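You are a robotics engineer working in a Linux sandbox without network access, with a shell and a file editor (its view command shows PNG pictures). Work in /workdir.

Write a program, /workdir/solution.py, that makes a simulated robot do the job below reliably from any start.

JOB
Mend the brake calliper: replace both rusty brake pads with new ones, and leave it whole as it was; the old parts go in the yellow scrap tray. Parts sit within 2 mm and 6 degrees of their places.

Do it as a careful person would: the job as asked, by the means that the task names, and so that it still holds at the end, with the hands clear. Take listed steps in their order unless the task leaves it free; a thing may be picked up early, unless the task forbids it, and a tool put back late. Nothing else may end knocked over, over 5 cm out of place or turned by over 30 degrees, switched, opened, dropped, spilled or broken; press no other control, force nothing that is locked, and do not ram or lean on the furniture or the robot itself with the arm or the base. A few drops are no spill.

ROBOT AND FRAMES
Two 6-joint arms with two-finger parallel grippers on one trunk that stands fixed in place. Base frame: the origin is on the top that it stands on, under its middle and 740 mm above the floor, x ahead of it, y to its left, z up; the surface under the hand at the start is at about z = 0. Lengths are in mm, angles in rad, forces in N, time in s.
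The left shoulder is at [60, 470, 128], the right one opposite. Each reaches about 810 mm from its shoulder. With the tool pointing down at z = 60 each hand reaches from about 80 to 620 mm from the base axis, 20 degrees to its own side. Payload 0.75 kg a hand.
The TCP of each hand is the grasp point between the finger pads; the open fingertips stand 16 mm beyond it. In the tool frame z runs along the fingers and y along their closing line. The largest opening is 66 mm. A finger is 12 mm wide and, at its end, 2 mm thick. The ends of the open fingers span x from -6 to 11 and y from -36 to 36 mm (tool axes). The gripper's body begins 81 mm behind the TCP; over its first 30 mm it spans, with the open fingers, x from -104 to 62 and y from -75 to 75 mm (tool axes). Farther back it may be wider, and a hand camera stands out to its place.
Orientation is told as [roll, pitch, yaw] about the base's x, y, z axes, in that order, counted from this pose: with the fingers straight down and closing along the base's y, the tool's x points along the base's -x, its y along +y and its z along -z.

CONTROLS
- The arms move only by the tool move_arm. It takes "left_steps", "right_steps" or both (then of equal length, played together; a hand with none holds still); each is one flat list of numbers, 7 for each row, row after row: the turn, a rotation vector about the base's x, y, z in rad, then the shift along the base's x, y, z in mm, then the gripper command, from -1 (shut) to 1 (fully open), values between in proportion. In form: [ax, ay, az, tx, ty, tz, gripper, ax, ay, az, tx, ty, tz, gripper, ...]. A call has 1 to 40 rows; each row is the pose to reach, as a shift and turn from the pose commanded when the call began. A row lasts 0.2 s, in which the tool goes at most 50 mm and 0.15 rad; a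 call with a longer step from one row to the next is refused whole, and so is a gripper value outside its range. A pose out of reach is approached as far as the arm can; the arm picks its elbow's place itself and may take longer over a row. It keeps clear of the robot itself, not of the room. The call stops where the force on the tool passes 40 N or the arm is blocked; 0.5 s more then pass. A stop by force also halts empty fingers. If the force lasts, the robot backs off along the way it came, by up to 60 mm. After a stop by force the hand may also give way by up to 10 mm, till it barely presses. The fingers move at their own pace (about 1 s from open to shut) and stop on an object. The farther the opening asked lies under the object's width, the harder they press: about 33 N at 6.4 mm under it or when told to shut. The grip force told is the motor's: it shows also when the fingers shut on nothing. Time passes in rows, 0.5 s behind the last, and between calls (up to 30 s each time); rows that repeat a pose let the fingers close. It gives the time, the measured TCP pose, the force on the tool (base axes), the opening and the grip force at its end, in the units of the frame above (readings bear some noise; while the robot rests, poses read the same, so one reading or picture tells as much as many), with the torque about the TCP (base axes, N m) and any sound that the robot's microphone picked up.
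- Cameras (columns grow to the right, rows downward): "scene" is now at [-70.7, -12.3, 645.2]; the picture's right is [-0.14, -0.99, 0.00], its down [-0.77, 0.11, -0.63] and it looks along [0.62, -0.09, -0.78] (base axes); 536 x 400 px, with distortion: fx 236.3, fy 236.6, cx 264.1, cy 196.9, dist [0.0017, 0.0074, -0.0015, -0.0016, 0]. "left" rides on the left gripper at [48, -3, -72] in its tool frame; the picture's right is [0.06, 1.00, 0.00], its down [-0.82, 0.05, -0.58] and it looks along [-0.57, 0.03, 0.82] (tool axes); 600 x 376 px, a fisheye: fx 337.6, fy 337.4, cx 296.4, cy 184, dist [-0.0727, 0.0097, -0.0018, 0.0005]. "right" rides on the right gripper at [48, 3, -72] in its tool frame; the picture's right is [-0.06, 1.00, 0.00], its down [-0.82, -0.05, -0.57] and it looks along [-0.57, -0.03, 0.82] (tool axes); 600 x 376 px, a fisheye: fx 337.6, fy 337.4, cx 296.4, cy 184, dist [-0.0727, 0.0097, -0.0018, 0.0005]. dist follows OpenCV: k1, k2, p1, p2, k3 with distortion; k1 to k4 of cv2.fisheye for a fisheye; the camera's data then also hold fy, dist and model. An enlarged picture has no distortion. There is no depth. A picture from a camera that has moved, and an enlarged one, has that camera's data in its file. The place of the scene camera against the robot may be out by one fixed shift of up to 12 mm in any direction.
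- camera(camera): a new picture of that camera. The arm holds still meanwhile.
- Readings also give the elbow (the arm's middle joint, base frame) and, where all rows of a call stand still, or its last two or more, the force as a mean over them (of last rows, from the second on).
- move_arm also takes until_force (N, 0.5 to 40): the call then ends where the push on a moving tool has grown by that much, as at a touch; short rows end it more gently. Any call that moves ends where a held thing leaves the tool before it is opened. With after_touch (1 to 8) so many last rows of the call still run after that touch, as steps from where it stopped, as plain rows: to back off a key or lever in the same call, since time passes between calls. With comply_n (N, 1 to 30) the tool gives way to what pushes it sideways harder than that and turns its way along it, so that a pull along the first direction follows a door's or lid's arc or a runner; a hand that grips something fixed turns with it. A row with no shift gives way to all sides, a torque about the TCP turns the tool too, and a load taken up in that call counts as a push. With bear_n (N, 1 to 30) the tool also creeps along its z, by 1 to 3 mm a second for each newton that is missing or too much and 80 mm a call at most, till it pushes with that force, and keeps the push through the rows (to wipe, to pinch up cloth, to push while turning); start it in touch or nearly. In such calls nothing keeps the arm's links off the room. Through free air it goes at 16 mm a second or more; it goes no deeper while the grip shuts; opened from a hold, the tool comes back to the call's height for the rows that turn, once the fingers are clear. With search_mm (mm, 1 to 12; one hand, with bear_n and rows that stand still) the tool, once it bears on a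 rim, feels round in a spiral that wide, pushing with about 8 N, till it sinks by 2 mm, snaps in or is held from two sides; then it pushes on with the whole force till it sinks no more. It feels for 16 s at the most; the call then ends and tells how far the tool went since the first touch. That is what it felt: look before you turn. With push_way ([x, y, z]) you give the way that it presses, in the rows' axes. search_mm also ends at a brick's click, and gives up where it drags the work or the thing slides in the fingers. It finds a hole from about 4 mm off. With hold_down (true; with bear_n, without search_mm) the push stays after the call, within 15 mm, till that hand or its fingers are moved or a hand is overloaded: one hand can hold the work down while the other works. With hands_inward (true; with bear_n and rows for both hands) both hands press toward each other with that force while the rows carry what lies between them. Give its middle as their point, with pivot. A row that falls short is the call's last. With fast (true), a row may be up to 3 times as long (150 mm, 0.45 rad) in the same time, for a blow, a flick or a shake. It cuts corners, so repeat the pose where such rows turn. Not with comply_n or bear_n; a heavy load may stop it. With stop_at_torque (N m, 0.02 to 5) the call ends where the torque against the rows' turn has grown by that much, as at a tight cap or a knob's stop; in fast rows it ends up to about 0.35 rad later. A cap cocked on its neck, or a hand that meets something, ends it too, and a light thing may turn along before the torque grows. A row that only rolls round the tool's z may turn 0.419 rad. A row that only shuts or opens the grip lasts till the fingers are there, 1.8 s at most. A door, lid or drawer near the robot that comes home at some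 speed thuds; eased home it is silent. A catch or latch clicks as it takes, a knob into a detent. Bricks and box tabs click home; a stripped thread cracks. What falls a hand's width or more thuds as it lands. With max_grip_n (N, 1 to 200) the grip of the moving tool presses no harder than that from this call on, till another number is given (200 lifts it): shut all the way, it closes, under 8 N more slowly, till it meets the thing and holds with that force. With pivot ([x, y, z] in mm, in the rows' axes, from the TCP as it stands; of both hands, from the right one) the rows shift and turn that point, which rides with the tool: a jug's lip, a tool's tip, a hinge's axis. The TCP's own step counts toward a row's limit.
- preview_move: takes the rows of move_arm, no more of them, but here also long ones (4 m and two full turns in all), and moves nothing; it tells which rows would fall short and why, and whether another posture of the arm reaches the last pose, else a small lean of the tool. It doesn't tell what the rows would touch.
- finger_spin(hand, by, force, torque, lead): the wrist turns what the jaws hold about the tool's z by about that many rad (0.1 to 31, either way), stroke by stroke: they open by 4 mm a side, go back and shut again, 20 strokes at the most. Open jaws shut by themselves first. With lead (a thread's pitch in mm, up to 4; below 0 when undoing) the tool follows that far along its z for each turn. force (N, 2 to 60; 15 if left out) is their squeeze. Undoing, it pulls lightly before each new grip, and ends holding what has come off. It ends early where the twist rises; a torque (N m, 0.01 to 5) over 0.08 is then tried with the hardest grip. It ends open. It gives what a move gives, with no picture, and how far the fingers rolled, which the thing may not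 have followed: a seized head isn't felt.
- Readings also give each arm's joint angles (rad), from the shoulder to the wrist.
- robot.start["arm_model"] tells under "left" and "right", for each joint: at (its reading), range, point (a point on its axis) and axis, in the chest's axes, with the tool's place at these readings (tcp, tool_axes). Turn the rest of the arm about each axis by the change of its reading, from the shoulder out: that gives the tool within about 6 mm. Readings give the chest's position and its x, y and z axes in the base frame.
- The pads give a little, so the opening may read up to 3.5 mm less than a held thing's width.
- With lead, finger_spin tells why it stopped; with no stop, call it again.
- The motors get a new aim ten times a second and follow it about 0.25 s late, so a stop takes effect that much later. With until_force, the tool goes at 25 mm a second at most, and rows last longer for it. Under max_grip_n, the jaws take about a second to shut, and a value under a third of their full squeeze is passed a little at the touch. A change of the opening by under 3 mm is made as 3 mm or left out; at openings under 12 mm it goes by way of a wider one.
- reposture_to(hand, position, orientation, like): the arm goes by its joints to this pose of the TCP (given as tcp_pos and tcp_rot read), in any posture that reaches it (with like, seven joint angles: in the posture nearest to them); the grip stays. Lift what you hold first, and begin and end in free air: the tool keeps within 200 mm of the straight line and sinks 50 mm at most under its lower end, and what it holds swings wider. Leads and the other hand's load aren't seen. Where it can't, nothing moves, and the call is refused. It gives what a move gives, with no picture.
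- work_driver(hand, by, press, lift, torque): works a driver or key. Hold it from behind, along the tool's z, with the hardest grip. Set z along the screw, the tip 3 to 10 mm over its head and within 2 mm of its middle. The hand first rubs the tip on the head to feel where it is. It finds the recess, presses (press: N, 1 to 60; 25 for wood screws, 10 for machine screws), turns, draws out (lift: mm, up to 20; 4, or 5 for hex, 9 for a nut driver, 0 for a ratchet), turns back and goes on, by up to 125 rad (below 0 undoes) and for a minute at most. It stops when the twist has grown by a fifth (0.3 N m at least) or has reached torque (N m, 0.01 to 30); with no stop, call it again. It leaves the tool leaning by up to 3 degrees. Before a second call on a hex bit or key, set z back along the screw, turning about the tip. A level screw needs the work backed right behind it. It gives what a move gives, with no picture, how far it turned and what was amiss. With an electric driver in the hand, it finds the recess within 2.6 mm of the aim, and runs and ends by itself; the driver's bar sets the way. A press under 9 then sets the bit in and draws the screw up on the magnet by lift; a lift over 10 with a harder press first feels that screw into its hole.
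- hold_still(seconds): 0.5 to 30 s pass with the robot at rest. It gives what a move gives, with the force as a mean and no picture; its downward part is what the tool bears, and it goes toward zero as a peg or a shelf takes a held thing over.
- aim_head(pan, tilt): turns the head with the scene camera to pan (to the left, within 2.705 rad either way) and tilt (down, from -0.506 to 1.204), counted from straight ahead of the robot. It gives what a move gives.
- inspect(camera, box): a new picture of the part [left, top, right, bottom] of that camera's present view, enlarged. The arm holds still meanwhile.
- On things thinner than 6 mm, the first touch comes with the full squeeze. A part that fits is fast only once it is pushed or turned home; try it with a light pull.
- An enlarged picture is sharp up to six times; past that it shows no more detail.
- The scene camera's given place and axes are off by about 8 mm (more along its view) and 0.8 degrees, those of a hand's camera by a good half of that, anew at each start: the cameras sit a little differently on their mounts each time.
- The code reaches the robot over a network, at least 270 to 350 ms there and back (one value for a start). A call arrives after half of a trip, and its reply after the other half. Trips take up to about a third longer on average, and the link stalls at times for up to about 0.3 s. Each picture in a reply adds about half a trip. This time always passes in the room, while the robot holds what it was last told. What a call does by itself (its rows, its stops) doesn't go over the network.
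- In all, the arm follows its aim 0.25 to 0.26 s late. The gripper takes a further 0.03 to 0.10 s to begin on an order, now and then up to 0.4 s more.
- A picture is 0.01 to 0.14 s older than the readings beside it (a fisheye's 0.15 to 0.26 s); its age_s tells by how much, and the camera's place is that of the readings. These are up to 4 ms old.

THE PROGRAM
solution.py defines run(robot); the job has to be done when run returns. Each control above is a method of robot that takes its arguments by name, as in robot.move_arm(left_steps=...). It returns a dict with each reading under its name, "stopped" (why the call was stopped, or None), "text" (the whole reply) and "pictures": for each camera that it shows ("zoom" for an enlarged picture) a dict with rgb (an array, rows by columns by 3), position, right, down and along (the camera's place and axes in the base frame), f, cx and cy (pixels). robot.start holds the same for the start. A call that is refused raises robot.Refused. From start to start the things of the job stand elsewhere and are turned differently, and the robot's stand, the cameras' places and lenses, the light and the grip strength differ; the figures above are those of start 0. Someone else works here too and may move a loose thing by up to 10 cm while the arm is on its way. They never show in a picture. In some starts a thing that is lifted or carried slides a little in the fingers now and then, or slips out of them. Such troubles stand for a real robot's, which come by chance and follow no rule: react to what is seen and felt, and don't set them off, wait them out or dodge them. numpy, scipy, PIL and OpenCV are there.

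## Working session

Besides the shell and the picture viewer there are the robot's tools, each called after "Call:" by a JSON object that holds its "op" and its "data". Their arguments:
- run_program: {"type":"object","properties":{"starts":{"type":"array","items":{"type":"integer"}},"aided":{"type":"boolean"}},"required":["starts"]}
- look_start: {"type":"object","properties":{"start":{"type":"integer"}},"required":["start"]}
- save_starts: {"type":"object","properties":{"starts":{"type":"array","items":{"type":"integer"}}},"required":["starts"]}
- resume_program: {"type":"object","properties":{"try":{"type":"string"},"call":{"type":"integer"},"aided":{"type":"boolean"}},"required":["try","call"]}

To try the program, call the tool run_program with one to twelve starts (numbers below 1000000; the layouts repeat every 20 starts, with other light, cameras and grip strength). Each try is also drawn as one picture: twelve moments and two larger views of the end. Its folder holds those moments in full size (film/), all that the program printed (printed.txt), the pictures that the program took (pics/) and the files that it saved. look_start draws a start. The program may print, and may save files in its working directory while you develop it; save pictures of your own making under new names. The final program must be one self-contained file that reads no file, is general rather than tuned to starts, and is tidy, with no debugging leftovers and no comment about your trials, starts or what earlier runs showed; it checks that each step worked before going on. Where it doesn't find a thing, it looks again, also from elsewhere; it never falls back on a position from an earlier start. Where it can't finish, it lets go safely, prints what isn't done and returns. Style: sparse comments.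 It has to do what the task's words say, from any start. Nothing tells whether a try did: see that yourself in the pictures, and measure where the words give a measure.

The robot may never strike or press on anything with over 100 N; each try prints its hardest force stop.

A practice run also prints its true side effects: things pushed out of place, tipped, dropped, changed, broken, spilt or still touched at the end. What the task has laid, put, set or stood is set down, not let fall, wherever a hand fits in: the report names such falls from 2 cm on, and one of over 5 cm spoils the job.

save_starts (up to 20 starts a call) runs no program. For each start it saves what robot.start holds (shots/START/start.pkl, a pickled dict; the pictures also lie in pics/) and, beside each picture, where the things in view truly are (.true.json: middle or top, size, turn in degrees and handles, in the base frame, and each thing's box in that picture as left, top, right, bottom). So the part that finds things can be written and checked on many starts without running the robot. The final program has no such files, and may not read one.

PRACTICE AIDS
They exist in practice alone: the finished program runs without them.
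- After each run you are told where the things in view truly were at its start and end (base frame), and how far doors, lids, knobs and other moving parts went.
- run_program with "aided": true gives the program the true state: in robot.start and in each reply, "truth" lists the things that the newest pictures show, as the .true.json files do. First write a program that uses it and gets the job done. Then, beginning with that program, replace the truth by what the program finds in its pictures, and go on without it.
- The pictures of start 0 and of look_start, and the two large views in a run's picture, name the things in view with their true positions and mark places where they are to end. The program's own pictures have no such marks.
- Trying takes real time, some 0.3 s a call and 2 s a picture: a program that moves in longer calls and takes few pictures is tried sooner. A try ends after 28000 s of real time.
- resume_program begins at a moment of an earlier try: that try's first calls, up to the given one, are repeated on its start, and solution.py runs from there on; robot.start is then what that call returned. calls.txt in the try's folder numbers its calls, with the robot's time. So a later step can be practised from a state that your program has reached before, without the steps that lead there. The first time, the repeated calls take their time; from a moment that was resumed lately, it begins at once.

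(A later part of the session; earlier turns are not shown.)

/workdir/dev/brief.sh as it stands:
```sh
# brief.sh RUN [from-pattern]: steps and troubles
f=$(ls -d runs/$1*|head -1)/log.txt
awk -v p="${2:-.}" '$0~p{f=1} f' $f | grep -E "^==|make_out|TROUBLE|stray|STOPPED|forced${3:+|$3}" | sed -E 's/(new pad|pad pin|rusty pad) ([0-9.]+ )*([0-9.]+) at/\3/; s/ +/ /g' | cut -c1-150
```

```bash
cd /workdir && bash dev/brief.sh 028_start63 "STOPPED\|TROUBLE\|==\|make_out\|stray" 2>/dev/null | cut -c1-200 | head -30; awk '$1>=215 && $1<=250' runs/028_start63/log.txt | cut -c1-200 | head -40
```

```text
== remove_pin 12
== scrap 78
== lay 111
 126 make_out left rusty pad [131.4 190. 0. ] True [130.7 198.8 13.4] [ -0. -125.2 127.7] scrap tray [0.82, 0.82]
== scrap 126
== lay 155
 169 make_out left rusty pad [130.5 91.6 0. ] True [129.4 88.9 13.6] [-92. 0.6 -0.4] scrap tray [0.85, 0.85]
== fit_pad 169
== fit_pad 217
 STOPPED 229 move_arm stopped in row 6 (right hand): the held thing left the tool; the commanded pose is now the measured one
 TROUBLE 229 stopped in row 6 (right hand): the held thing left the tool; the commanded pose is now the measured one 
== recover 229
== fit_pad 233
 235 make_out right new pad [ 180.5 -277.4 0. ] True [ 169.5 -278.2 7.3] [ -5.6 0.7 -25.2] None [0.83, 0.83]
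== pick_up 235
 stray grasp 20 [ 171.6 -272.8 43.9] [ 11.7 -3.2 -25.1] room 26.7
== fit_pin 290
== withdraw 366
 217 r calliper True 0.69 tip [ -1.1   9.7 107.2] F [-0.4 -0.4 -4.2] w 31.6
   217 new pad 0.87 at [-0.6 10.8 40.2] [   0.     2.3 -179.9]
 220 r pad stand True 0.85 tip [ -0.3 -24.6  93.6] F [-0.8  1.4  2.7] w 31.6
   220 new pad 0.82 at [  0.  -29.2   6.3] [-2.8 -0.1 -0.1]
 222 r pad stand True 0.84 tip [  0.2 -26.2  64.9] F [-0.6  0.9  2.9] w 31.6
   222 new pad 0.82 at [  0.1 -29.2   6.3] [-2.9 -0.1 -0.1]
 224 r pad stand True 0.85 tip [ -0.3 -26.   43.1] F [0.6 0.6 3.3] w 31.6
   224 new pad 0.87 at [  0.1 -29.2   6.4] [-2.9 -0.1 -0.1]
 226 r pad stand True 0.96 tip [ -0.6 -26.5  41.9] F [1.8 0.7 4.3] w 19.6
   226 new pad 0.93 at [  0.  -29.3   6.5] [-3.  -0.1 -0. ] in hand [  0.7  -8.9 -34.3] [-13.1  -0.2   0. ]
     227 push [0. 0. 0.] went [-0.7  0.7 11.3] err [-0.7  0.7  1.3] F [-0.6  0.2 -5.7] w 19.6
     228 push [0. 0. 0.] went [ 0.   0.  11.1] err [-0.9  1.   1.1] F [-0.4  0.3 -5.2] w 19.6
 235 r pad stand True 0.61 tip [ 19.7 -63.3 151. ] F [-2.8 -3.3 -2.7] w 66.0
 235 make_out right new pad [ 180.5 -277.4    0. ] True [ 169.5 -278.2    7.3] [ -5.6   0.7 -25.2] None [0.83, 0.83]
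 237 r pad stand True 0.99 tip [ -7.6 -25.6  93.8] F [1.7 0.9 2.8] w 30.0
   238 new pad 0.81 at [ 169.6 -278.     7.2] [ -5.7   0.9 -25. ]
 241 r pad stand True 0.98 tip [ -8.7 -24.5  64.2] F [ 0.4  2.1 -1.9] w 30.0
   242 new pad 0.80 at [ 169.5 -278.     7.1] [ -5.8   1.  -24.9]
 247 r pad stand True 0.99 tip [ -8.9 -24.   51. ] F [-2.8 -1.2 -1.8] w 30.0
   248 new pad 0.78 at [ 169.3 -278.2    7.3] [ -5.8   1.  -24.9]
     249 push [-0. -0. -0.] went [ 0.2  0.2 -3.8] err [ 0.   0.3 -0.8] F [-0.6  1.5  2.9] w 30.0
     250 push [-0. -0. -0.] went [ 0.1 -0.  -3.2] err [ 0.1  0.4 -0.2] F [-1.1 -0.1  3.9] w 30.0
```

Call:
{"op": "run_program", "data": {"starts": [107,105,113,116,118,119,121,123,126,129]}}

```text
start 107: the program ran to its end; ended at 596 s after 391 calls; force stops 1, the hardest at 40 N; side effects: none; picture: runs/029_start107/film.png
truly, at the start (base frame, mm): new brake pad middle [331.0, -221.0, 31.0], turned 93.0 degrees; new brake pad middle [333.0, -268.0, 31.0], turned -87.0 degrees; pad pin middle [295.0, -27.0, 81.0], turned -90.0 degrees; rusty brake pad middle [295.0, -14.0, 66.0], turned 90.0 degrees; rusty brake pad middle [295.0, -26.0, 66.0], turned -90.0 degrees; yellow scrap tray top [275.0, 200.0, 4.0], turned -90.0 degrees; scrap tray middle [275.0, 200.0, 14.0], turned -90.0 degrees; pad stand middle [332.0, -244.0, 10.0], turned -87.0 degrees; pin rest middle [225.0, -206.0, 7.0], turned -90.0 degrees; leaflet middle [533.0, -109.0, 133.0], turned -96.0 degrees; slide guide middle [374.0, -550.0, 9.0], turned 0.0 degrees; roller weight middle [304.0, -566.0, 16.0], turned -180.0 degrees; roller weight middle [247.0, -566.0, 16.0], turned 0.0 degrees; slide guide middle [374.0, -600.0, 9.0], turned 0.0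 degrees; roller weight middle [304.0, -610.0, 16.0], turned -180.0 degrees; roller weight middle [247.0, -610.0, 16.0], turned 0.0 degrees
truly, at the end (base frame, mm): new brake pad middle [296.0, -14.0, 65.0], turned 90.0 degrees; new brake pad middle [295.0, -26.0, 66.0], turned -90.0 degrees; pad pin middle [295.0, -27.0, 81.0], turned 0.0 degrees; rusty brake pad middle [276.0, 230.0, 8.0], turned 97.0 degrees; rusty brake pad middle [275.0, 164.0, 8.0], turned -178.0 degrees; yellow scrap tray top [275.0, 200.0, 4.0], turned -90.0 degrees; roller weight middle [247.0, -566.0, 16.0], turned 0.0 degrees; roller weight middle [304.0, -566.0, 16.0], turned -180.0 degrees; roller weight middle [247.0, -610.0, 16.0], turned 0.0 degrees; slide guide middle [374.0, -550.0, 9.0], turned 0.0 degrees; roller weight middle [304.0, -610.0, 16.0], turned -180.0 degrees; roller board middle [275.0, -610.0, 4.0], turned -90.0 degrees; pad stand middle [331.0, -245.0, 10.0], turned -87.0 degrees; scrap tray middle [275.0, 200.0, 14.0], turned -90.0 degrees; slide guide middle [374.0, -600.0, 9.0], turned 0.0 degrees; pin rest middle [226.0, -206.0, 7.0], turned -90.0 degrees
   STOPPED 364 move_arm stopped in row 6 (right hand): the force on the tool passed its limit at 40 N (the readings are from after the stop); the commanded pose is now the measured one
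   TROUBLE 364 stopped in row 6 (right hand): the force on the tool passed its limit at 40 N (the readings are from after the stop); the commanded pose is now the measured one 
Done.
calls 391 pictures 115

start 105: the program ran to its end; ended at 444 s after 313 calls; force stops 0; side effects: none; picture: runs/029_start105/film.png
truly, at the start (base frame, mm): new brake pad middle [232.0, -201.0, 31.0], turned 109.0 degrees; new brake pad middle [248.0, -246.0, 31.0], turned -71.0 degrees; pad pin middle [195.0, -77.0, 81.0], turned -90.0 degrees; rusty brake pad middle [195.0, -64.0, 66.0], turned 90.0 degrees; rusty brake pad middle [195.0, -76.0, 66.0], turned -90.0 degrees; yellow scrap tray top [175.0, 150.0, 4.0], turned -90.0 degrees; leaflet middle [414.0, -216.0, 133.0], turned -94.0 degrees; pad stand middle [240.0, -224.0, 10.0], turned -71.0 degrees; spring bolt middle [225.0, 635.0, 15.0], turned -90.0 degrees; spring bolt middle [185.0, 635.0, 15.0], turned -90.0 degrees; pin rest middle [125.0, -256.0, 7.0], turned -90.0 degrees; spring bolt middle [145.0, 635.0, 15.0], turned -90.0 degrees; bolt block middle [165.0, 635.0, 8.0], turned -90.0 degrees; spring bolt middle [105.0, 635.0, 15.0], turned -90.0 degrees; steel plate middle [260.0, 745.0, 13.0], turned -90.0 degrees; plate rest middle [260.0, 745.0, 6.0], turned -90.0 degrees
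truly, at the end (base frame, mm): new brake pad middle [195.0, -64.0, 66.0], turned 90.0 degrees; new brake pad middle [195.0, -76.0, 66.0], turned -90.0 degrees; pad pin middle [195.0, -77.0, 81.0], turned -29.0 degrees; rusty brake pad middle [173.0, 177.0, 8.0], turned 146.0 degrees; rusty brake pad middle [170.0, 115.0, 8.0], turned -60.0 degrees; yellow scrap tray top [175.0, 150.0, 4.0], turned -90.0 degrees; slide guide middle [274.0, -600.0, 9.0], turned 0.0 degrees; roller weight middle [204.0, -616.0, 16.0], turned -180.0 degrees; pad stand middle [240.0, -225.0, 10.0], turned -71.0 degrees; pin rest middle [126.0, -255.0, 7.0], turned -90.0 degrees; roller weight middle [147.0, -616.0, 16.0], turned 0.0 degrees; leaflet middle [414.0, -216.0, 133.0], turned -94.0 degrees; bolt block middle [165.0, 635.0, 8.0], turned -90.0 degrees; slide guide middle [274.0, -650.0, 9.0], turned 0.0 degrees; roller weight middle [204.0, -660.0, 16.0], turned -180.0 degrees; roller weight middle [147.0, -660.0, 16.0], turned 0.0 degrees
Done.
calls 313 pictures 102

start 113: the program ran to its end; ended at 483 s after 331 calls; force stops 0; side effects: none; picture: runs/029_start113/film.png
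truly, at the start (base frame, mm): new brake pad middle [287.0, -156.0, 31.0], turned 113.0 degrees; new brake pad middle [305.0, -200.0, 31.0], turned -67.0 degrees; pad pin middle [245.0, -27.0, 81.0], turned -90.0 degrees; rusty brake pad middle [245.0, -14.0, 66.0], turned 90.0 degrees; rusty brake pad middle [245.0, -26.0, 66.0], turned -90.0 degrees; yellow scrap tray top [225.0, 200.0, 4.0], turned -90.0 degrees; scrap tray middle [225.0, 200.0, 14.0], turned -90.0 degrees; pad stand middle [296.0, -178.0, 10.0], turned -67.0 degrees; leaflet middle [501.0, -195.0, 133.0], turned -84.0 degrees; pin rest middle [175.0, -206.0, 7.0], turned -90.0 degrees
truly, at the end (base frame, mm): new brake pad middle [245.0, -14.0, 65.0], turned 90.0 degrees; new brake pad middle [246.0, -26.0, 66.0], turned -90.0 degrees; pad pin middle [245.0, -27.0, 81.0], turned 2.0 degrees; rusty brake pad middle [230.0, 237.0, 8.0], turned 138.0 degrees; rusty brake pad middle [225.0, 162.0, 8.0], turned -149.0 degrees; yellow scrap tray top [225.0, 200.0, 4.0], turned -90.0 degrees; roller weight middle [254.0, -566.0, 16.0], turned -180.0 degrees; roller weight middle [196.0, -566.0, 16.0], turned 0.0 degrees; slide guide middle [323.0, -550.0, 9.0], turned 0.0 degrees; roller weight middle [254.0, -610.0, 16.0], turned -180.0 degrees; roller weight middle [196.0, -610.0, 16.0], turned 0.0 degrees; roller board middle [225.0, -610.0, 4.0], turned -90.0 degrees; slide guide middle [323.0, -600.0, 9.0], turned 0.0 degrees; scrap tray middle [225.0, 200.0, 14.0], turned -90.0 degrees; roller weight middle [254.0, -654.0, 16.0], turned -180.0 degrees; pin rest middle [176.0, -205.0, 7.0], turned -90.0 degrees
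Done.
calls 331 pictures 103

start 116: the program ran to its end; ended at 447 s after 298 calls; force stops 0; side effects: none; picture: runs/029_start116/film.png
truly, at the start (base frame, mm): new brake pad middle [169.0, -279.0, 31.0], turned 122.0 degrees; new brake pad middle [194.0, -319.0, 31.0], turned -58.0 degrees; pad pin middle [145.0, -77.0, 81.0], turned -90.0 degrees; rusty brake pad middle [145.0, -64.0, 66.0], turned 90.0 degrees; rusty brake pad middle [145.0, -76.0, 66.0], turned -90.0 degrees; yellow scrap tray top [125.0, 150.0, 4.0], turned -90.0 degrees; pad stand middle [181.0, -299.0, 10.0], turned -58.0 degrees; leaflet middle [366.0, -75.0, 133.0], turned -95.0 degrees; spring bolt middle [175.0, 635.0, 15.0], turned -90.0 degrees; slide guide middle [223.0, -600.0, 9.0], turned 0.0 degrees; pin rest middle [75.0, -256.0, 7.0], turned -90.0 degrees; spring bolt middle [135.0, 635.0, 15.0], turned -90.0 degrees; roller weight middle [154.0, -616.0, 16.0], turned -180.0 degrees; slide guide middle [223.0, -650.0, 9.0], turned 0.0 degrees; bolt block middle [115.0, 635.0, 8.0], turned -90.0 degrees; steel plate middle [210.0, 745.0, 13.0], turned -90.0 degrees
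truly, at the end (base frame, mm): new brake pad middle [144.0, -63.0, 66.0], turned 90.0 degrees; new brake pad middle [145.0, -76.0, 66.0], turned -90.0 degrees; pad pin middle [145.0, -77.0, 81.0], turned -145.0 degrees; rusty brake pad middle [124.0, 125.0, 8.0], turned -90.0 degrees; rusty brake pad middle [126.0, 104.0, 12.0], turned -91.0 degrees; yellow scrap tray top [125.0, 150.0, 4.0], turned -90.0 degrees; pad stand middle [182.0, -299.0, 10.0], turned -58.0 degrees; slide guide middle [223.0, -600.0, 9.0], turned 0.0 degrees; roller weight middle [154.0, -616.0, 16.0], turned -180.0 degrees; spring bolt middle [175.0, 635.0, 15.0], turned -90.0 degrees; spring bolt middle [135.0, 635.0, 15.0], turned -90.0 degrees; slide guide middle [223.0, -650.0, 9.0], turned 0.0 degrees; roller weight middle [96.0, -616.0, 16.0], turned 0.0 degrees; pin rest middle [75.0, -254.0, 7.0], turned -90.0 degrees; bolt block middle [115.0, 635.0, 8.0], turned -90.0 degrees; roller weight middle [154.0, -660.0, 16.0], turned -180.0 degrees
Done.
calls 298 pictures 93

start 118: the program ran to its end; ended at 476 s after 350 calls; force stops 0; side effects: none; picture: runs/029_start118/film.png
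truly, at the start (base frame, mm): new brake pad middle [258.0, -184.0, 31.0], turned 90.0 degrees; new brake pad middle [258.0, -231.0, 31.0], turned -90.0 degrees; pad pin middle [195.0, -77.0, 81.0], turned -90.0 degrees; rusty brake pad middle [195.0, -64.0, 66.0], turned 90.0 degrees; rusty brake pad middle [195.0, -76.0, 66.0], turned -90.0 degrees; yellow scrap tray top [175.0, 150.0, 4.0], turned -90.0 degrees; leaflet middle [466.0, -257.0, 133.0], turned -90.0 degrees; slide guide middle [274.0, -600.0, 9.0], turned 0.0 degrees; spring bolt middle [225.0, 635.0, 15.0], turned -90.0 degrees; slide guide middle [274.0, -650.0, 9.0], turned 0.0 degrees; roller weight middle [204.0, -616.0, 16.0], turned -180.0 degrees; spring bolt middle [185.0, 635.0, 15.0], turned -90.0 degrees; pad stand middle [258.0, -207.0, 10.0], turned -90.0 degrees; bolt block middle [165.0, 635.0, 8.0], turned -90.0 degrees; roller weight middle [204.0, -660.0, 16.0], turned -180.0 degrees; slide guide middle [274.0, -700.0, 9.0], turned 0.0 degrees
truly, at the end (base frame, mm): new brake pad middle [195.0, -64.0, 66.0], turned 90.0 degrees; new brake pad middle [194.0, -76.0, 65.0], turned -90.0 degrees; pad pin middle [195.0, -77.0, 81.0], turned -176.0 degrees; rusty brake pad middle [176.0, 176.0, 8.0], turned 81.0 degrees; rusty brake pad middle [175.0, 115.0, 8.0], turned -98.0 degrees; yellow scrap tray top [175.0, 150.0, 4.0], turned -90.0 degrees; slide guide middle [274.0, -600.0, 9.0], turned 0.0 degrees; roller weight middle [204.0, -616.0, 16.0], turned -180.0 degrees; roller weight middle [147.0, -616.0, 16.0], turned 0.0 degrees; spring bolt middle [225.0, 635.0, 15.0], turned -90.0 degrees; pin rest middle [126.0, -255.0, 7.0], turned -90.0 degrees; pad stand middle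 [258.0, -209.0, 10.0], turned -90.0 degrees; slide guide middle [274.0, -650.0, 9.0], turned 0.0 degrees; bolt block middle [165.0, 635.0, 8.0], turned -90.0 degrees; roller weight middle [204.0, -660.0, 16.0], turned -180.0 degrees; leaflet middle [466.0, -257.0, 133.0], turned -90.0 degrees
Done.
calls 350 pictures 102

start 119: the program ran to its end; ended at 503 s after 353 calls; force stops 0; side effects: none; picture: runs/029_start119/film.png
truly, at the start (base frame, mm): new brake pad middle [323.0, -155.0, 31.0], turned 85.0 degrees; new brake pad middle [319.0, -202.0, 31.0], turned -95.0 degrees; pad pin middle [295.0, 23.0, 81.0], turned -90.0 degrees; rusty brake pad middle [295.0, 36.0, 66.0], turned 90.0 degrees; rusty brake pad middle [295.0, 24.0, 66.0], turned -90.0 degrees; yellow scrap tray top [275.0, 250.0, 4.0], turned -90.0 degrees; pad stand middle [321.0, -179.0, 10.0], turned -95.0 degrees; leaflet middle [548.0, -138.0, 133.0], turned -81.0 degrees; pin rest middle [225.0, -156.0, 7.0], turned -90.0 degrees; scrap tray middle [275.0, 250.0, 14.0], turned -90.0 degrees
truly, at the end (base frame, mm): new brake pad middle [296.0, 36.0, 65.0], turned 90.0 degrees; new brake pad middle [296.0, 24.0, 66.0], turned -90.0 degrees; pad pin middle [295.0, 23.0, 81.0], turned 180.0 degrees; rusty brake pad middle [273.0, 283.0, 8.0], turned 64.0 degrees; rusty brake pad middle [274.0, 213.0, 8.0], turned -31.0 degrees; yellow scrap tray top [275.0, 250.0, 4.0], turned -90.0 degrees; roller weight middle [247.0, -516.0, 16.0], turned 0.0 degrees; roller weight middle [304.0, -516.0, 16.0], turned -180.0 degrees; roller weight middle [247.0, -560.0, 16.0], turned 0.0 degrees; roller weight middle [304.0, -560.0, 16.0], turned -180.0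 degrees; roller board middle [275.0, -560.0, 4.0], turned -90.0 degrees; slide guide middle [374.0, -500.0, 9.0], turned 0.0 degrees; scrap tray middle [275.0, 250.0, 14.0], turned -90.0 degrees; roller weight middle [247.0, -604.0, 16.0], turned 0.0 degrees; slide guide middle [374.0, -550.0, 9.0], turned 0.0 degrees; roller weight middle [304.0, -604.0, 16.0], turned -180.0 degrees
Done.
calls 353 pictures 108

start 121: the program ran to its end; ended at 981 s after 622 calls; force stops 0; side effects: none; picture: runs/029_start121/film.png
truly, at the start (base frame, mm): new brake pad middle [355.0, -171.0, 31.0], turned 92.0 degrees; new brake pad middle [357.0, -219.0, 31.0], turned -88.0 degrees; pad pin middle [295.0, -27.0, 81.0], turned -90.0 degrees; rusty brake pad middle [295.0, -14.0, 66.0], turned 90.0 degrees; rusty brake pad middle [295.0, -26.0, 66.0], turned -90.0 degrees; yellow scrap tray top [275.0, 200.0, 4.0], turned -90.0 degrees; scrap tray middle [275.0, 200.0, 14.0], turned -90.0 degrees; pad stand middle [356.0, -195.0, 10.0], turned -88.0 degrees; pin rest middle [225.0, -206.0, 7.0], turned -90.0 degrees; leaflet middle [548.0, -105.0, 133.0], turned -85.0 degrees; slide guide middle [374.0, -550.0, 9.0], turned 0.0 degrees
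truly, at the end (base frame, mm): new brake pad middle [295.0, -14.0, 66.0], turned 90.0 degrees; new brake pad middle [295.0, -26.0, 66.0], turned -90.0 degrees; pad pin middle [295.0, -27.0, 81.0], turned 0.0 degrees; rusty brake pad middle [278.0, 226.0, 8.0], turned 91.0 degrees; rusty brake pad middle [273.0, 162.0, 8.0], turned 91.0 degrees; yellow scrap tray top [275.0, 201.0, 4.0], turned -90.0 degrees; roller weight middle [247.0, -566.0, 16.0], turned 0.0 degrees; roller weight middle [304.0, -566.0, 16.0], turned -180.0 degrees; roller weight middle [247.0, -610.0, 16.0], turned 0.0 degrees; slide guide middle [374.0, -550.0, 9.0], turned 0.0 degrees; roller weight middle [304.0, -610.0, 16.0], turned -180.0 degrees; roller board middle [275.0, -610.0, 4.0], turned -90.0 degrees; pin rest middle [226.0, -205.0, 7.0], turned -90.0 degrees; slide guide middle [374.0, -600.0, 9.0], turned 0.0 degrees; roller weight middle [247.0, -654.0, 16.0], turned 0.0 degrees; scrap tray middle [275.0, 201.0, 14.0], turned -90.0 degrees
   STOPPED 147 move_arm stopped in row 6 (left hand): the held thing left the tool; the commanded pose is now the measured one
   TROUBLE 147 stopped in row 6 (left hand): the held thing left the tool; the commanded pose is now the measured one 
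   STOPPED 216 move_arm stopped in row 5 (right hand): the held thing left the tool; the commanded pose is now the measured one
   TROUBLE 216 stopped in row 5 (right hand): the held thing left the tool; the commanded pose is now the measured one 
   TROUBLE 474 the pin is not home 0.97 0.97 0.42
   TROUBLE 497 the pin is not home 0.74 0.74 0.96
   TROUBLE 520 the pin is not home 0.74 0.75 0.98
   TROUBLE 540 the pin is not home 0.74 0.77 0.96
   TROUBLE 558 the pin is not home 0.74 0.76 0.99
   TROUBLE 577 the pin is not home 0.74 0.75 0.94
   TROUBLE 601 the pin is not home 0.75 0.90 0.95
   TROUBLE 620 the pin is not home 0.75 0.76 0.99
   TROUBLE 620 the pin is not home 0.75 0.76 0.99
Gave up: the pin is not home
Not done: pin back home
calls 622 pictures 170

start 123: the program ran to its end; ended at 458 s after 315 calls; force stops 0; side effects: none; picture: runs/029_start123/film.png
truly, at the start (base frame, mm): new brake pad middle [197.0, -232.0, 31.0], turned 66.0 degrees; new brake pad middle [178.0, -275.0, 31.0], turned -114.0 degrees; pad pin middle [145.0, -77.0, 81.0], turned -90.0 degrees; rusty brake pad middle [145.0, -64.0, 66.0], turned 90.0 degrees; rusty brake pad middle [145.0, -76.0, 66.0], turned -90.0 degrees; yellow scrap tray top [125.0, 150.0, 4.0], turned -90.0 degrees; leaflet middle [371.0, -180.0, 133.0], turned -90.0 degrees; spring bolt middle [175.0, 635.0, 15.0], turned -90.0 degrees; spring bolt middle [135.0, 635.0, 15.0], turned -90.0 degrees; pad stand middle [188.0, -253.0, 10.0], turned -114.0 degrees; bolt block middle [115.0, 635.0, 8.0], turned -90.0 degrees; spring bolt middle [95.0, 635.0, 15.0], turned -90.0 degrees; slide guide middle [223.0, -600.0, 9.0], turned 0.0 degrees; steel plate middle [210.0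, 745.0, 13.0], turned -90.0 degrees; spring bolt middle [55.0, 635.0, 15.0], turned -90.0 degrees; plate rest middle [210.0, 745.0, 6.0], turned -90.0 degrees
truly, at the end (base frame, mm): new brake pad middle [145.0, -64.0, 66.0], turned 90.0 degrees; new brake pad middle [145.0, -76.0, 66.0], turned -90.0 degrees; pad pin middle [145.0, -77.0, 81.0], turned -49.0 degrees; rusty brake pad middle [125.0, 179.0, 8.0], turned -95.0 degrees; rusty brake pad middle [125.0, 120.0, 8.0], turned 99.0 degrees; yellow scrap tray top [125.0, 150.0, 4.0], turned -90.0 degrees; pad stand middle [188.0, -253.0, 10.0], turned -114.0 degrees; slide guide middle [223.0, -600.0, 9.0], turned 0.0 degrees; roller weight middle [154.0, -616.0, 16.0], turned -180.0 degrees; spring bolt middle [175.0, 635.0, 15.0], turned -90.0 degrees; spring bolt middle [135.0, 635.0, 15.0], turned -90.0 degrees; leaflet middle [371.0, -180.0, 133.0], turned -90.0 degrees; slide guide middle [223.0, -650.0, 9.0], turned 0.0 degrees; roller weight middle [96.0, -616.0, 16.0], turned 0.0 degrees; pin rest middle [75.0, -256.0, 7.0], turned -90.0 degrees; bolt block middle [115.0, 635.0, 8.0], turned -90.0 degrees
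Done.
calls 315 pictures 98

start 126: the program ran to its end; ended at 527 s after 365 calls; force stops 0; side effects: none; picture: runs/029_start126/film.png
truly, at the start (base frame, mm): new brake pad middle [338.0, -129.0, 31.0], turned 69.0 degrees; new brake pad middle [321.0, -174.0, 31.0], turned -111.0 degrees; pad pin middle [295.0, 23.0, 81.0], turned -90.0 degrees; rusty brake pad middle [295.0, 36.0, 66.0], turned 90.0 degrees; rusty brake pad middle [295.0, 24.0, 66.0], turned -90.0 degrees; yellow scrap tray top [275.0, 250.0, 4.0], turned -90.0 degrees; pad stand middle [330.0, -152.0, 10.0], turned -111.0 degrees; leaflet middle [525.0, -85.0, 133.0], turned -91.0 degrees; pin rest middle [225.0, -156.0, 7.0], turned -90.0 degrees; scrap tray middle [275.0, 250.0, 14.0], turned -90.0 degrees; slide guide middle [373.0, -500.0, 9.0], turned 0.0 degrees; roller weight middle [304.0, -516.0, 16.0], turned -180.0 degrees
truly, at the end (base frame, mm): new brake pad middle [295.0, 36.0, 65.0], turned 90.0 degrees; new brake pad middle [296.0, 24.0, 66.0], turned -90.0 degrees; pad pin middle [295.0, 23.0, 81.0], turned 180.0 degrees; rusty brake pad middle [275.0, 279.0, 8.0], turned 87.0 degrees; rusty brake pad middle [274.0, 212.0, 8.0], turned 107.0 degrees; yellow scrap tray top [275.0, 250.0, 4.0], turned -90.0 degrees; roller weight middle [246.0, -516.0, 16.0], turned 0.0 degrees; roller weight middle [304.0, -516.0, 16.0], turned -180.0 degrees; roller weight middle [246.0, -560.0, 16.0], turned 0.0 degrees; roller weight middle [304.0, -560.0, 16.0], turned -180.0 degrees; roller board middle [275.0, -560.0, 4.0], turned -90.0 degrees; slide guide middle [373.0, -500.0, 9.0], turned 0.0 degrees; scrap tray middle [275.0, 250.0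, 14.0], turned -90.0 degrees; roller weight middle [246.0, -604.0, 16.0], turned 0.0 degrees; roller weight middle [304.0, -604.0, 16.0], turned -180.0 degrees; slide guide middle [373.0, -550.0, 9.0], turned 0.0 degrees
   TROUBLE 314 the pin does not enter its hole 
Done.
calls 365 pictures 110

start 129: the program ran to its end; ended at 475 s after 331 calls; force stops 0; side effects: none; picture: runs/029_start129/film.png
truly, at the start (base frame, mm): new brake pad middle [290.0, -73.0, 31.0], turned 91.0 degrees; new brake pad middle [292.0, -121.0, 31.0], turned -89.0 degrees; pad pin middle [245.0, 73.0, 81.0], turned -90.0 degrees; rusty brake pad middle [245.0, 86.0, 66.0], turned 90.0 degrees; rusty brake pad middle [245.0, 74.0, 66.0], turned -90.0 degrees; yellow scrap tray top [225.0, 300.0, 4.0], turned -90.0 degrees; leaflet middle [467.0, -115.0, 133.0], turned -84.0 degrees; pad stand middle [291.0, -97.0, 10.0], turned -89.0 degrees; pin rest middle [175.0, -106.0, 7.0], turned -90.0 degrees; scrap tray middle [225.0, 300.0, 14.0], turned -90.0 degrees; slide guide middle [324.0, -450.0, 9.0], turned 0.0 degrees; roller weight middle [254.0, -466.0, 16.0], turned -180.0 degrees
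truly, at the end (base frame, mm): new brake pad middle [245.0, 86.0, 65.0], turned 90.0 degrees; new brake pad middle [245.0, 74.0, 66.0], turned -90.0 degrees; pad pin middle [245.0, 73.0, 81.0], turned -44.0 degrees; rusty brake pad middle [225.0, 339.0, 8.0], turned 57.0 degrees; rusty brake pad middle [224.0, 263.0, 8.0], turned -84.0 degrees; yellow scrap tray top [225.0, 300.0, 4.0], turned -90.0 degrees; roller weight middle [254.0, -466.0, 16.0], turned -180.0 degrees; roller weight middle [197.0, -466.0, 16.0], turned 0.0 degrees; roller weight middle [254.0, -510.0, 16.0], turned -180.0 degrees; roller weight middle [197.0, -510.0, 16.0], turned 0.0 degrees; slide guide middle [324.0, -450.0, 9.0], turned 0.0 degrees; roller board middle [225.0, -510.0, 4.0], turned -90.0 degrees; scrap tray middle [225.0, 300.0, 14.0], turned -90.0 degrees; roller weight middle [254.0, -554.0, 16.0], turned -180.0 degrees; slide guide middle [324.0, -500.0, 9.0], turned 0.0 degrees; roller weight middle [197.0, -554.0, 16.0], turned 0.0 degrees
Done.
calls 331 pictures 100
```

```bash
cd /workdir && awk '/== fit_pin/{f=1} f' runs/029_start121/log.txt | sed -n 20,85p | cut -c1-190; echo; awk '/== fit_pin/{f=1} f' runs/029_start107/log.txt | sed -n 22,90p | cut -c1-190
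```

```text
 432 r calliper True 0.64 tip [  0.6 -63.5  78.8] F [-1.7 -5.9 -1.3] w 12.5
   433 pad pin 0.85 0.85 0.85 at [ -0.  -53.4  80.5] [ 0.2  0.3 -0. ] in hand [ 0.3 10.3  0. ] [-9.2 28.9 -2.7]
     434 push [ 0.  0. -0.] went [ 0.2  4.3 -0.1] err [ 0.1 -0.7 -0.7] F [ -3.1 -10.2  -0.4] w 12.5
     435 push [ 0.   0.6 -0. ] went [ 1.1  1.1 -1.5] err [ 1.2 -3.9 -2.4] F [ -3.6 -13.8   0.5] w 12.5
     436 push [ 0.   3.7 -0. ] went [-0.3  2.   0.1] err [ 1.4 -3.  -3.1] F [ -1.3 -10.8  -1.6] w 12.5
     437 push [ 0.1  6.  -0. ] went [-1.   3.4  1.9] err [ 0.8 -1.6 -2.1] F [ -2.8 -15.6  -3.2] w 12.5
     438 push [ 0.1  7.3 -0. ] went [ 0.8  1.7 -1.1] err [ 1.5 -3.3 -3.2] F [ -2.9 -16.8  -0.4] w 12.5
   439 pad pin 0.79 0.79 0.80 at [  0.7 -41.1  79.7] [-0.8 -0.5 -0.4] in hand [ 0.3 10.   0.1] [-9.2 28.3 -2.6]
     440 push [ 0.1 10.2 -0. ] went [-0.6  0.8  0.3] err [ 1.2 -4.2 -3.4] F [ -1.6 -23.1  -5. ] w 12.5
   441 pad pin 0.79 0.78 0.78 at [  0.2 -40.4  80. ] [-0.6 -0.1 -0.6] in hand [0.3 9.9 0.1] [-9.2 28.4 -2.6]
     442 push [ 0.1 13.6 -0. ] went [0.2 0.1 0.7] err [ 1.4 -4.9 -2.7] F [ -1.2 -26.8  -5.4] w 12.2
   443 pad pin 0.78 0.78 0.77 at [  0.4 -40.1  80.6] [-0.8 -0.1 -0.4] in hand [ 0.3 10.1  0.1] [-9.2 28.3 -2.6]
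     444 push [ 0.2 17.4 -0. ] went [-0.5  1.3  0.3] err [ 1.  -3.7 -2.5] F [  0.5 -26.5  -6. ] w 12.5
   445 pad pin 0.79 0.79 0.80 at [ -0.2 -40.2  80.9] [-0.7 -0.3 -0.2] in hand [0.3 8.7 0.3] [-9.2 27.8 -2.6]
     446 push [ 0.2 21.5 -0. ] went [-1.8  8.3  2.9] err [-0.8  3.3  0.4] F [  1.7 -21.8  -0.9] w 10.9
   447 pad pin 0.14 0.14 0.18 0.57 0.83 at [ -2.1 -39.1  83.9] [  0.3 -28.9   0.3] in hand [0.3 1.6 1.5] [-9.5 -0.5 -0.2]
     448 push [0. 0. 0.] went [-0.2 -0.1  0.1] err [-0.2 -0.1  0.1] F [-2. -5. -2.] w 10.9
 449 r calliper True 0.70 tip [ -1.5 -41.   82.3] F [-2. -5. -2.] w 10.9
   450 pad pin 0.88 0.74 0.89 at [ -2.1 -39.6  83.9] [  0.4 -28.6   0.3] in hand [0.3 1.7 1.5] [-9.5 -0.4 -0.2]
 453 r calliper True 0.66 tip [ -0.8 -38.1 109.2] F [-0.2  0.8 -4.9] w 22.7
   454 pad pin 0.82 0.74 0.84 at [ -2.1 -39.2  83.9] [  0.4 -29.1   0.3]
== push_pin 454
 458 r calliper True 0.80 tip [ -1.  -66.8 100. ] F [ 2.3  2.9 -1.4] w 0.0
 460 r calliper True 0.78 tip [  0.2 -67.1  77.3] F [1.  1.  3.2] w 0.0
     461 push [ 0.  0. -0.] went [-1.8  5.4 -0.5] err [-1.6  0.4 -0.2] F [-2.3 -4.1  0.8] w 0.0
     462 push [ 0.  0. -0.] went [ 1.   1.7 -2.8] err [-1.3 -3.3 -3.1] F [-4.8 -9.2 -1.1] w 0.0
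     463 push [ 0.   2.7 -0. ] went [ 1.3  0.4 -0.2] err [-0.3 -4.6 -4.6] F [ -4.5 -13.   -2. ] w 0.0
     464 push [ 0.1  6.3 -0. ] went [ 0.   0.2 -0. ] err [ 0.  -4.8 -5.8] F [ -1.2 -11.6  -3.7] w 0.0
     465 push [ 0.1 10.2 -0. ] went [-0.2  0.1  0.7] err [ 0.1 -5.  -5.1] F [  0.8 -13.8  -2.9] w 0.0
     466 push [ 0.1 14.1 -0. ] went [-0.2  0.7 -0. ] err [ 0.1 -4.3 -5.1] F [  2.4 -15.7  -4.6] w 0.0
     467 push [ 0.2 17.6 -0. ] went [0.5 1.3 0.4] err [ 0.7 -3.7 -4.7] F [  0.9 -20.7  -5.7] w 0.0
     468 push [ 0.2 20.5 -0. ] went [-7.3 10.6  4.3] err [-6.3  5.6 -0.4] F [ -1.1 -19.5  -4. ] w 0.0
     469 push [ 0.2 16.1 -0. ] went [-11.7  27.6   6.6] err [-20.8  22.7   7.2] F [-4.4 -6.3 -1.1] w 0.0
     470 push [0. 0. 0.] went [ 0.6  0.5 -0.5] err [ 0.6  0.5 -0.5] F [0.7 1.1 3.2] w 0.0
 473 r calliper True 0.61 tip [ -0.6 -35.9 106.2] F [-2.6 -7.8 -1.6] w 25.9
   474 pad pin 0.97 0.97 0.42 at [ -2.  -27.   83.9] [  0.4 -30.9   0.3]
   TROUBLE 474 the pin is not home 0.97 0.97 0.42
== recover 474
== fit_pin 477
== push_pin 477
 479 r calliper True 0.71 tip [ -1.3 -54.9 101.3] F [ 3.4  7.2 -0.2] w 0.0
 483 r calliper True 0.80 tip [ -0.3 -55.8  76.1] F [-4.7 -5.3 -0.1] w 0.0
     484 push [ 0.  0. -0.] went [-0.4  4.1  0.5] err [-0.8 -0.9 -0.4] F [-2.8 -6.7 -0.7] w 0.0
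     485 push [ 0.   0.7 -0. ] went [0.7 4.3 0.7] err [-0.4 -0.7  0.2] F [-3.5 -6.9 -0.4] w 0.0
     486 push [ 0.   1.2 -0. ] went [ 1.9  0.7 -2.8] err [ 1.3 -4.3 -2.5] F [ -4.  -10.6  -1. ] w 0.0
     487 push [ 0.   4.6 -0. ] went [-0.6  0.1  1. ] err [ 1.4 -5.  -2.5] F [ -4.9 -13.9  -0.7] w 0.0
     488 push [ 0.1  8.6 -0. ] went [-0.1  0.1  0.3] err [ 1.8 -4.9 -2.8] F [ -0.5 -12.3  -1.2] w 0.0
     489 push [ 0.1 12.5 -0. ] went [0.1 0.4 0.7] err [ 2.3 -4.6 -2.5] F [ -0.1 -16.1  -2.2] w 0.0
   SOUND 490 snap
     490 push [ 0.2 16.2 -0. ] went [-1.   2.   0.8] err [ 1.8 -3.  -1.9] F [  3.3 -16.6  -1.2] w 0.0
     491 push [ 0.2 18.6 -0. ] went [-0.1  0.  -0.2] err [ 1.7 -5.  -2. ] F [ -2.6 -26.3  -1.8] w 0.0
     492 push [ 0.2 22.6 -0. ] went [-0.2  0.1 -0.1] err [ 1.5 -4.9 -2.1] F [ -1.  -28.4   1.5] w 0.0
     493 push [0. 0. 0.] went [-1.8 -0.7 -0.2] err [-1.8 -0.7 -0.2] F [-3.9 -4.8  0.8] w 0.0
 496 r calliper True 0.61 tip [  1.7 -35.6 107.2] F [-3.8 -7.3 -2.3] w 25.9
   497 pad pin 0.74 0.74 0.96 at [ -2.  -24.5  83.9] [  0.4 -31.    0.3]
   TROUBLE 497 the pin is not home 0.74 0.74 0.96
== recover 497
== fit_pin 500
== push_pin 500
 502 r calliper True 0.69 tip [  0.9 -52.2 103.5] F [3.5 7.3 0.4] w 0.0
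 507 r calliper True 0.76 tip [ -0.5 -52.8  75.6] F [-5.1 -5.6 -0.7] w 0.0
 511 r calliper True 0.67 tip [ -1.1 -52.2  76.7] F [ 5.4  6.9 -1. ] w 0.0
     512 push [ 0.  0. -0.] went [0.8 3.3 1.2] err [-0.3 -1.7  0.8] F [-3.  -5.4 -0.9] w 0.0
     513 push [ 0.   1.3 -0. ] went [-0.6  4.7 -0.7] err [-1.1 -0.3  0.5] F [-4.  -8.5 -0.8] w 0.0
     514 push [ 0.   1.6 -0. ] went [ 1.9 -0.  -2.2] err [ 0.4 -5.  -1.6] F [ -5.1 -12.5  -0.4] w 0.0
     515 push [ 0.1  5.6 -0. ] went [1.  0.3 1. ] err [ 1.7 -4.7 -1.4] F [ -3.  -14.1   0.4] w 0.0

     321 push [ 0.   0.8 -0. ] went [ 0.7  3.8 -0.6] err [ 1.1 -1.2  0.8] F [-0.8 -7.7 -1.4] w 12.5
     322 push [ 0.   1.8 -0. ] went [-0.3  5.4 -0.3] err [0.9 0.4 0.5] F [-1.1 -7.8 -0.6] w 12.5
     323 push [0. 0. 0.] went [0.  0.3 0.1] err [0.  0.3 0.1] F [ 0.7 -0.1 -0.2] w 12.5
 324 r calliper True 0.68 tip [  1.4 -64.7  78. ] F [ 0.7 -0.1 -0.2] w 12.5
   325 pad pin 0.73 0.77 0.73 at [  0.2 -54.4  80.8] [ 0.2 -0.1  0.1] in hand [ 0.5 10.7  1.2] [-9.4 30.  -2.9]
     326 push [ 0.  0. -0.] went [0.  3.7 0.1] err [ 0.3 -1.3 -0.1] F [-2.8 -7.9 -1.5] w 12.5
     327 push [ 0.  1. -0.] went [ 0.4  1.7 -0.3] err [ 0.8 -3.3 -0.4] F [ -3.6 -12.8   0.9] w 12.5
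     328 push [ 0.   3.7 -0. ] went [0.1 1.  0.2] err [ 1.2 -4.1 -0.4] F [ -3.7 -14.2   1.2] w 12.5
     329 push [ 0.   6.9 -0. ] went [-0.1  3.7 -0.2] err [ 1.3 -1.3 -0.7] F [ -1.1 -14.6  -2.5] w 12.5
     330 push [ 0.   7.9 -0. ] went [-0.1  2.3  0.3] err [ 1.5 -2.8 -0.5] F [ -2.2 -15.6  -0.1] w 12.5
   331 pad pin 0.69 0.72 0.65 at [  0.6 -42.8  80.8] [-0.3 -0.  -0.2] in hand [0.4 9.9 1.3] [-9.4 30.  -2.9]
     332 push [ 0.  10.8 -0. ] went [-0.1  1.1 -0.4] err [ 1.6 -3.9 -1. ] F [ -2.2 -23.3   0.9] w 12.5
   333 pad pin 0.72 0.78 0.71 at [  0.5 -41.6  80.4] [-0.3 -0.2 -0.4] in hand [ 0.4 10.1  1.3] [-9.4 29.9 -2.9]
     334 push [ 0.1 13.8 -0. ] went [ 0.3  0.9 -0.2] err [ 2.1 -4.2 -1.4] F [ -1.5 -24.5   1.1] w 12.5
   335 pad pin 0.79 0.79 0.75 at [  0.8 -40.8  80.2] [-0.6 -0.1 -0.3] in hand [ 0.4 10.   1.3] [-9.4 29.8 -2.9]
     336 push [ 0.1 17.2 -0. ] went [0.2 2.4 0.4] err [ 2.7 -2.7 -1.3] F [  0.  -23.5  -0.1] w 12.5
   337 pad pin 0.72 0.76 0.69 at [  1.  -38.8  80.6] [-0.4 -0.4 -0.2] in hand [0.4 9.7 1.3] [-9.4 29.6 -2.9]
     338 push [ 0.1 19.5 -0. ] went [-0.8  3.7  0.3] err [ 2.3 -1.3 -1.1] F [  0.5 -27.4  -2.5] w 12.5
   339 pad pin 0.76 0.73 0.71 at [  0.2 -35.5  81. ] [-0.1 -0.4 -0.2] in hand [0.4 9.3 1.4] [-9.4 29.4 -2.8]
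     340 push [ 0.1 20.9 -0. ] went [-0.5  5.6  0.4] err [ 1.8  0.6 -0.7] F [  0.7 -28.   -3.3] w 12.5
   341 pad pin 0.79 0.86 0.31 at [ -0.4 -34.3  81.4] [-0.  -1.6  0.2] in hand [0.4 5.  2.1] [-9.5 28.1 -2.7]
     342 push [0. 0. 0.] went [-0.1 -0.3 -0.2] err [-0.1 -0.3 -0.2] F [-2.2 -7.  -0.6] w 12.3
 343 r calliper True 0.70 tip [  0.8 -39.1  78.4] F [-2.2 -7.  -0.6] w 12.3
   344 pad pin 0.77 0.77 0.76 at [ -0.3 -34.6  81.1] [-0.1 -3.   0. ] in hand [0.4 4.9 2.2] [-9.5 26.6 -2.6]
 347 r calliper True 0.59 0.59 tip [  2.2 -38.5 106.8] F [-0.4 -0.7 -4.8] w 24.4
   348 pad pin 0.92 0.79 0.92 at [ -0.3 -34.9  81.1] [-0.1 -1.9  0. ]
== push_pin 348
 351 r calliper True 0.66 tip [  0.9 -62.  103.9] F [0.3 1.2 2.9] w 0.0
 354 r calliper True 0.63 tip [  0.4 -63.4  76.6] F [1.8 0.5 2.9] w 0.0
     355 push [ 0.  0. -0.] went [ 0.2  4.4 -1.1] err [ 0.6 -0.6 -1.5] F [-3.8 -7.5 -1.6] w 0.0
     356 push [ 0.   0.5 -0. ] went [ 0.7  1.7 -0.4] err [ 1.6 -3.4 -2.6] F [ -3.9 -10.3  -0.6] w 0.0
     357 push [ 0.   3.1 -0. ] went [ 0.8 -0.2 -0.7] err [ 2.9 -5.2 -4.1] F [-1.  -9.6 -0.8] w 0.0
     358 push [ 0.   7.3 -0. ] went [0.  0.1 0.2] err [ 3.8 -4.9 -5. ] F [ -0.7 -11.8  -6. ] w 0.0
     359 push [ 0.1 11.3 -0. ] went [ 0.1  0.2 -0. ] err [ 4.7 -4.8 -5. ] F [  2.5 -12.3  -3.1] w 0.0
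     360 push [ 0.1 15.1 -0. ] went [-0.3  0.7  0.1] err [ 4.5 -4.4 -5. ] F [  0.9 -18.7  -4.1] w 0.0
     361 push [ 0.1 18.5 -0. ] went [-0.7  1.8  0.5] err [ 3.8 -3.2 -4.5] F [  2.7 -20.2  -4.6] w 0.0
     362 push [ 0.1 21.1 -0. ] went [-4.6  5.7  2.4] err [-0.8  0.6 -2.1] F [ -2.2 -23.   -4.8] w 0.0
   SOUND 363 snap
     363 push [ 0.1 20.6 -0. ] went [-4.4  5.7  0.3] err [-6.6  0.7 -1.7] F [ -8.1 -31.2   1.2] w 0.0
   STOPPED 364 move_arm stopped in row 6 (right hand): the force on the tool passed its limit at 40 N (the readings are from after the stop); the commanded pose is now the measured one
   TROUBLE 364 stopped in row 6 (right hand): the force on the tool passed its limit at 40 N (the readings are from after the stop); the commanded pose is now the measured one 
== recover 364
== fit_pin 368
== push_pin 368
 371 r calliper True 0.64 tip [  0.5 -63.8 103.2] F [3.1 3.7 3.2] w 0.0
 374 r calliper True 0.68 tip [ -0.2 -63.9  77. ] F [-1.3 -2.5  1.2] w 0.0
     375 push [ 0.  0. -0.] went [-0.8  3.6 -1.4] err [-1.  -1.4 -1.4] F [-3.7 -7.4 -0.1] w 0.0
     376 push [ 0.   1.2 -0. ] went [-0.2  5.5  1.3] err [-1.6  0.5 -0.6] F [-4.4 -6.7 -1. ] w 0.0
     377 push [ 0.   0.7 -0. ] went [ 0.5  4.3 -0.6] err [-1.6 -0.7 -1.2] F [-3.5 -6.7  0.3] w 0.0
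     378 push [ 0.   1.3 -0. ] went [0.8 5.5 0.1] err [-1.1  0.5 -1.4] F [-3.2 -6.6 -0.7] w 0.0
     379 push [ 0.   0.9 -0. ] went [ 1.6  0.1 -2.6] err [ 0.5 -4.9 -4.2] F [ -4.6 -11.6  -0.4] w 0.0
     380 push [ 0.   4.8 -0. ] went [-0.2  0.1  0.5] err [ 0.9 -4.9 -4.9] F [ -0.3 -10.7  -4.8] w 0.0
     381 push [ 0.   8.7 -0. ] went [0.1 0.2 0.3] err [ 1.6 -4.8 -4.9] F [ 3.  -8.6 -2.2] w 0.0
     382 push [ 0.1 12.6 -0. ] went [ 0.   0.2 -0.1] err [ 2.3 -4.8 -5. ] F [  2.8 -13.2  -2.4] w 0.0
     383 push [ 0.1 16.4 -0. ] went [-0.1  0.1 -0. ] err [ 2.8 -5.  -5. ] F [  4.4 -13.7  -2.7] w 0.0
     384 push [ 0.1 20.4 -0. ] went [ 0.2  0.2 -0.2] err [ 3.5 -4.9 -5.2] F [  3.3 -20.6  -2.1] w 0.0
     385 push [0. 0. 0.] went [-0.7 -0.5 -0.1] err [-0.7 -0.5 -0.1] F [ 0.9  0.3 -1.3] w 0.0
 388 r calliper True 0.56 0.57 tip [  0.6 -35.8 105.9] F [-3.7 -8.1 -1.8] w 26.0
   389 pad pin 0.78 0.78 0.99 at [ -0.3 -22.4  81.1] [-0.1 -2.4  0. ]
== withdraw 389
Done.
calls 391 pictures 115
```

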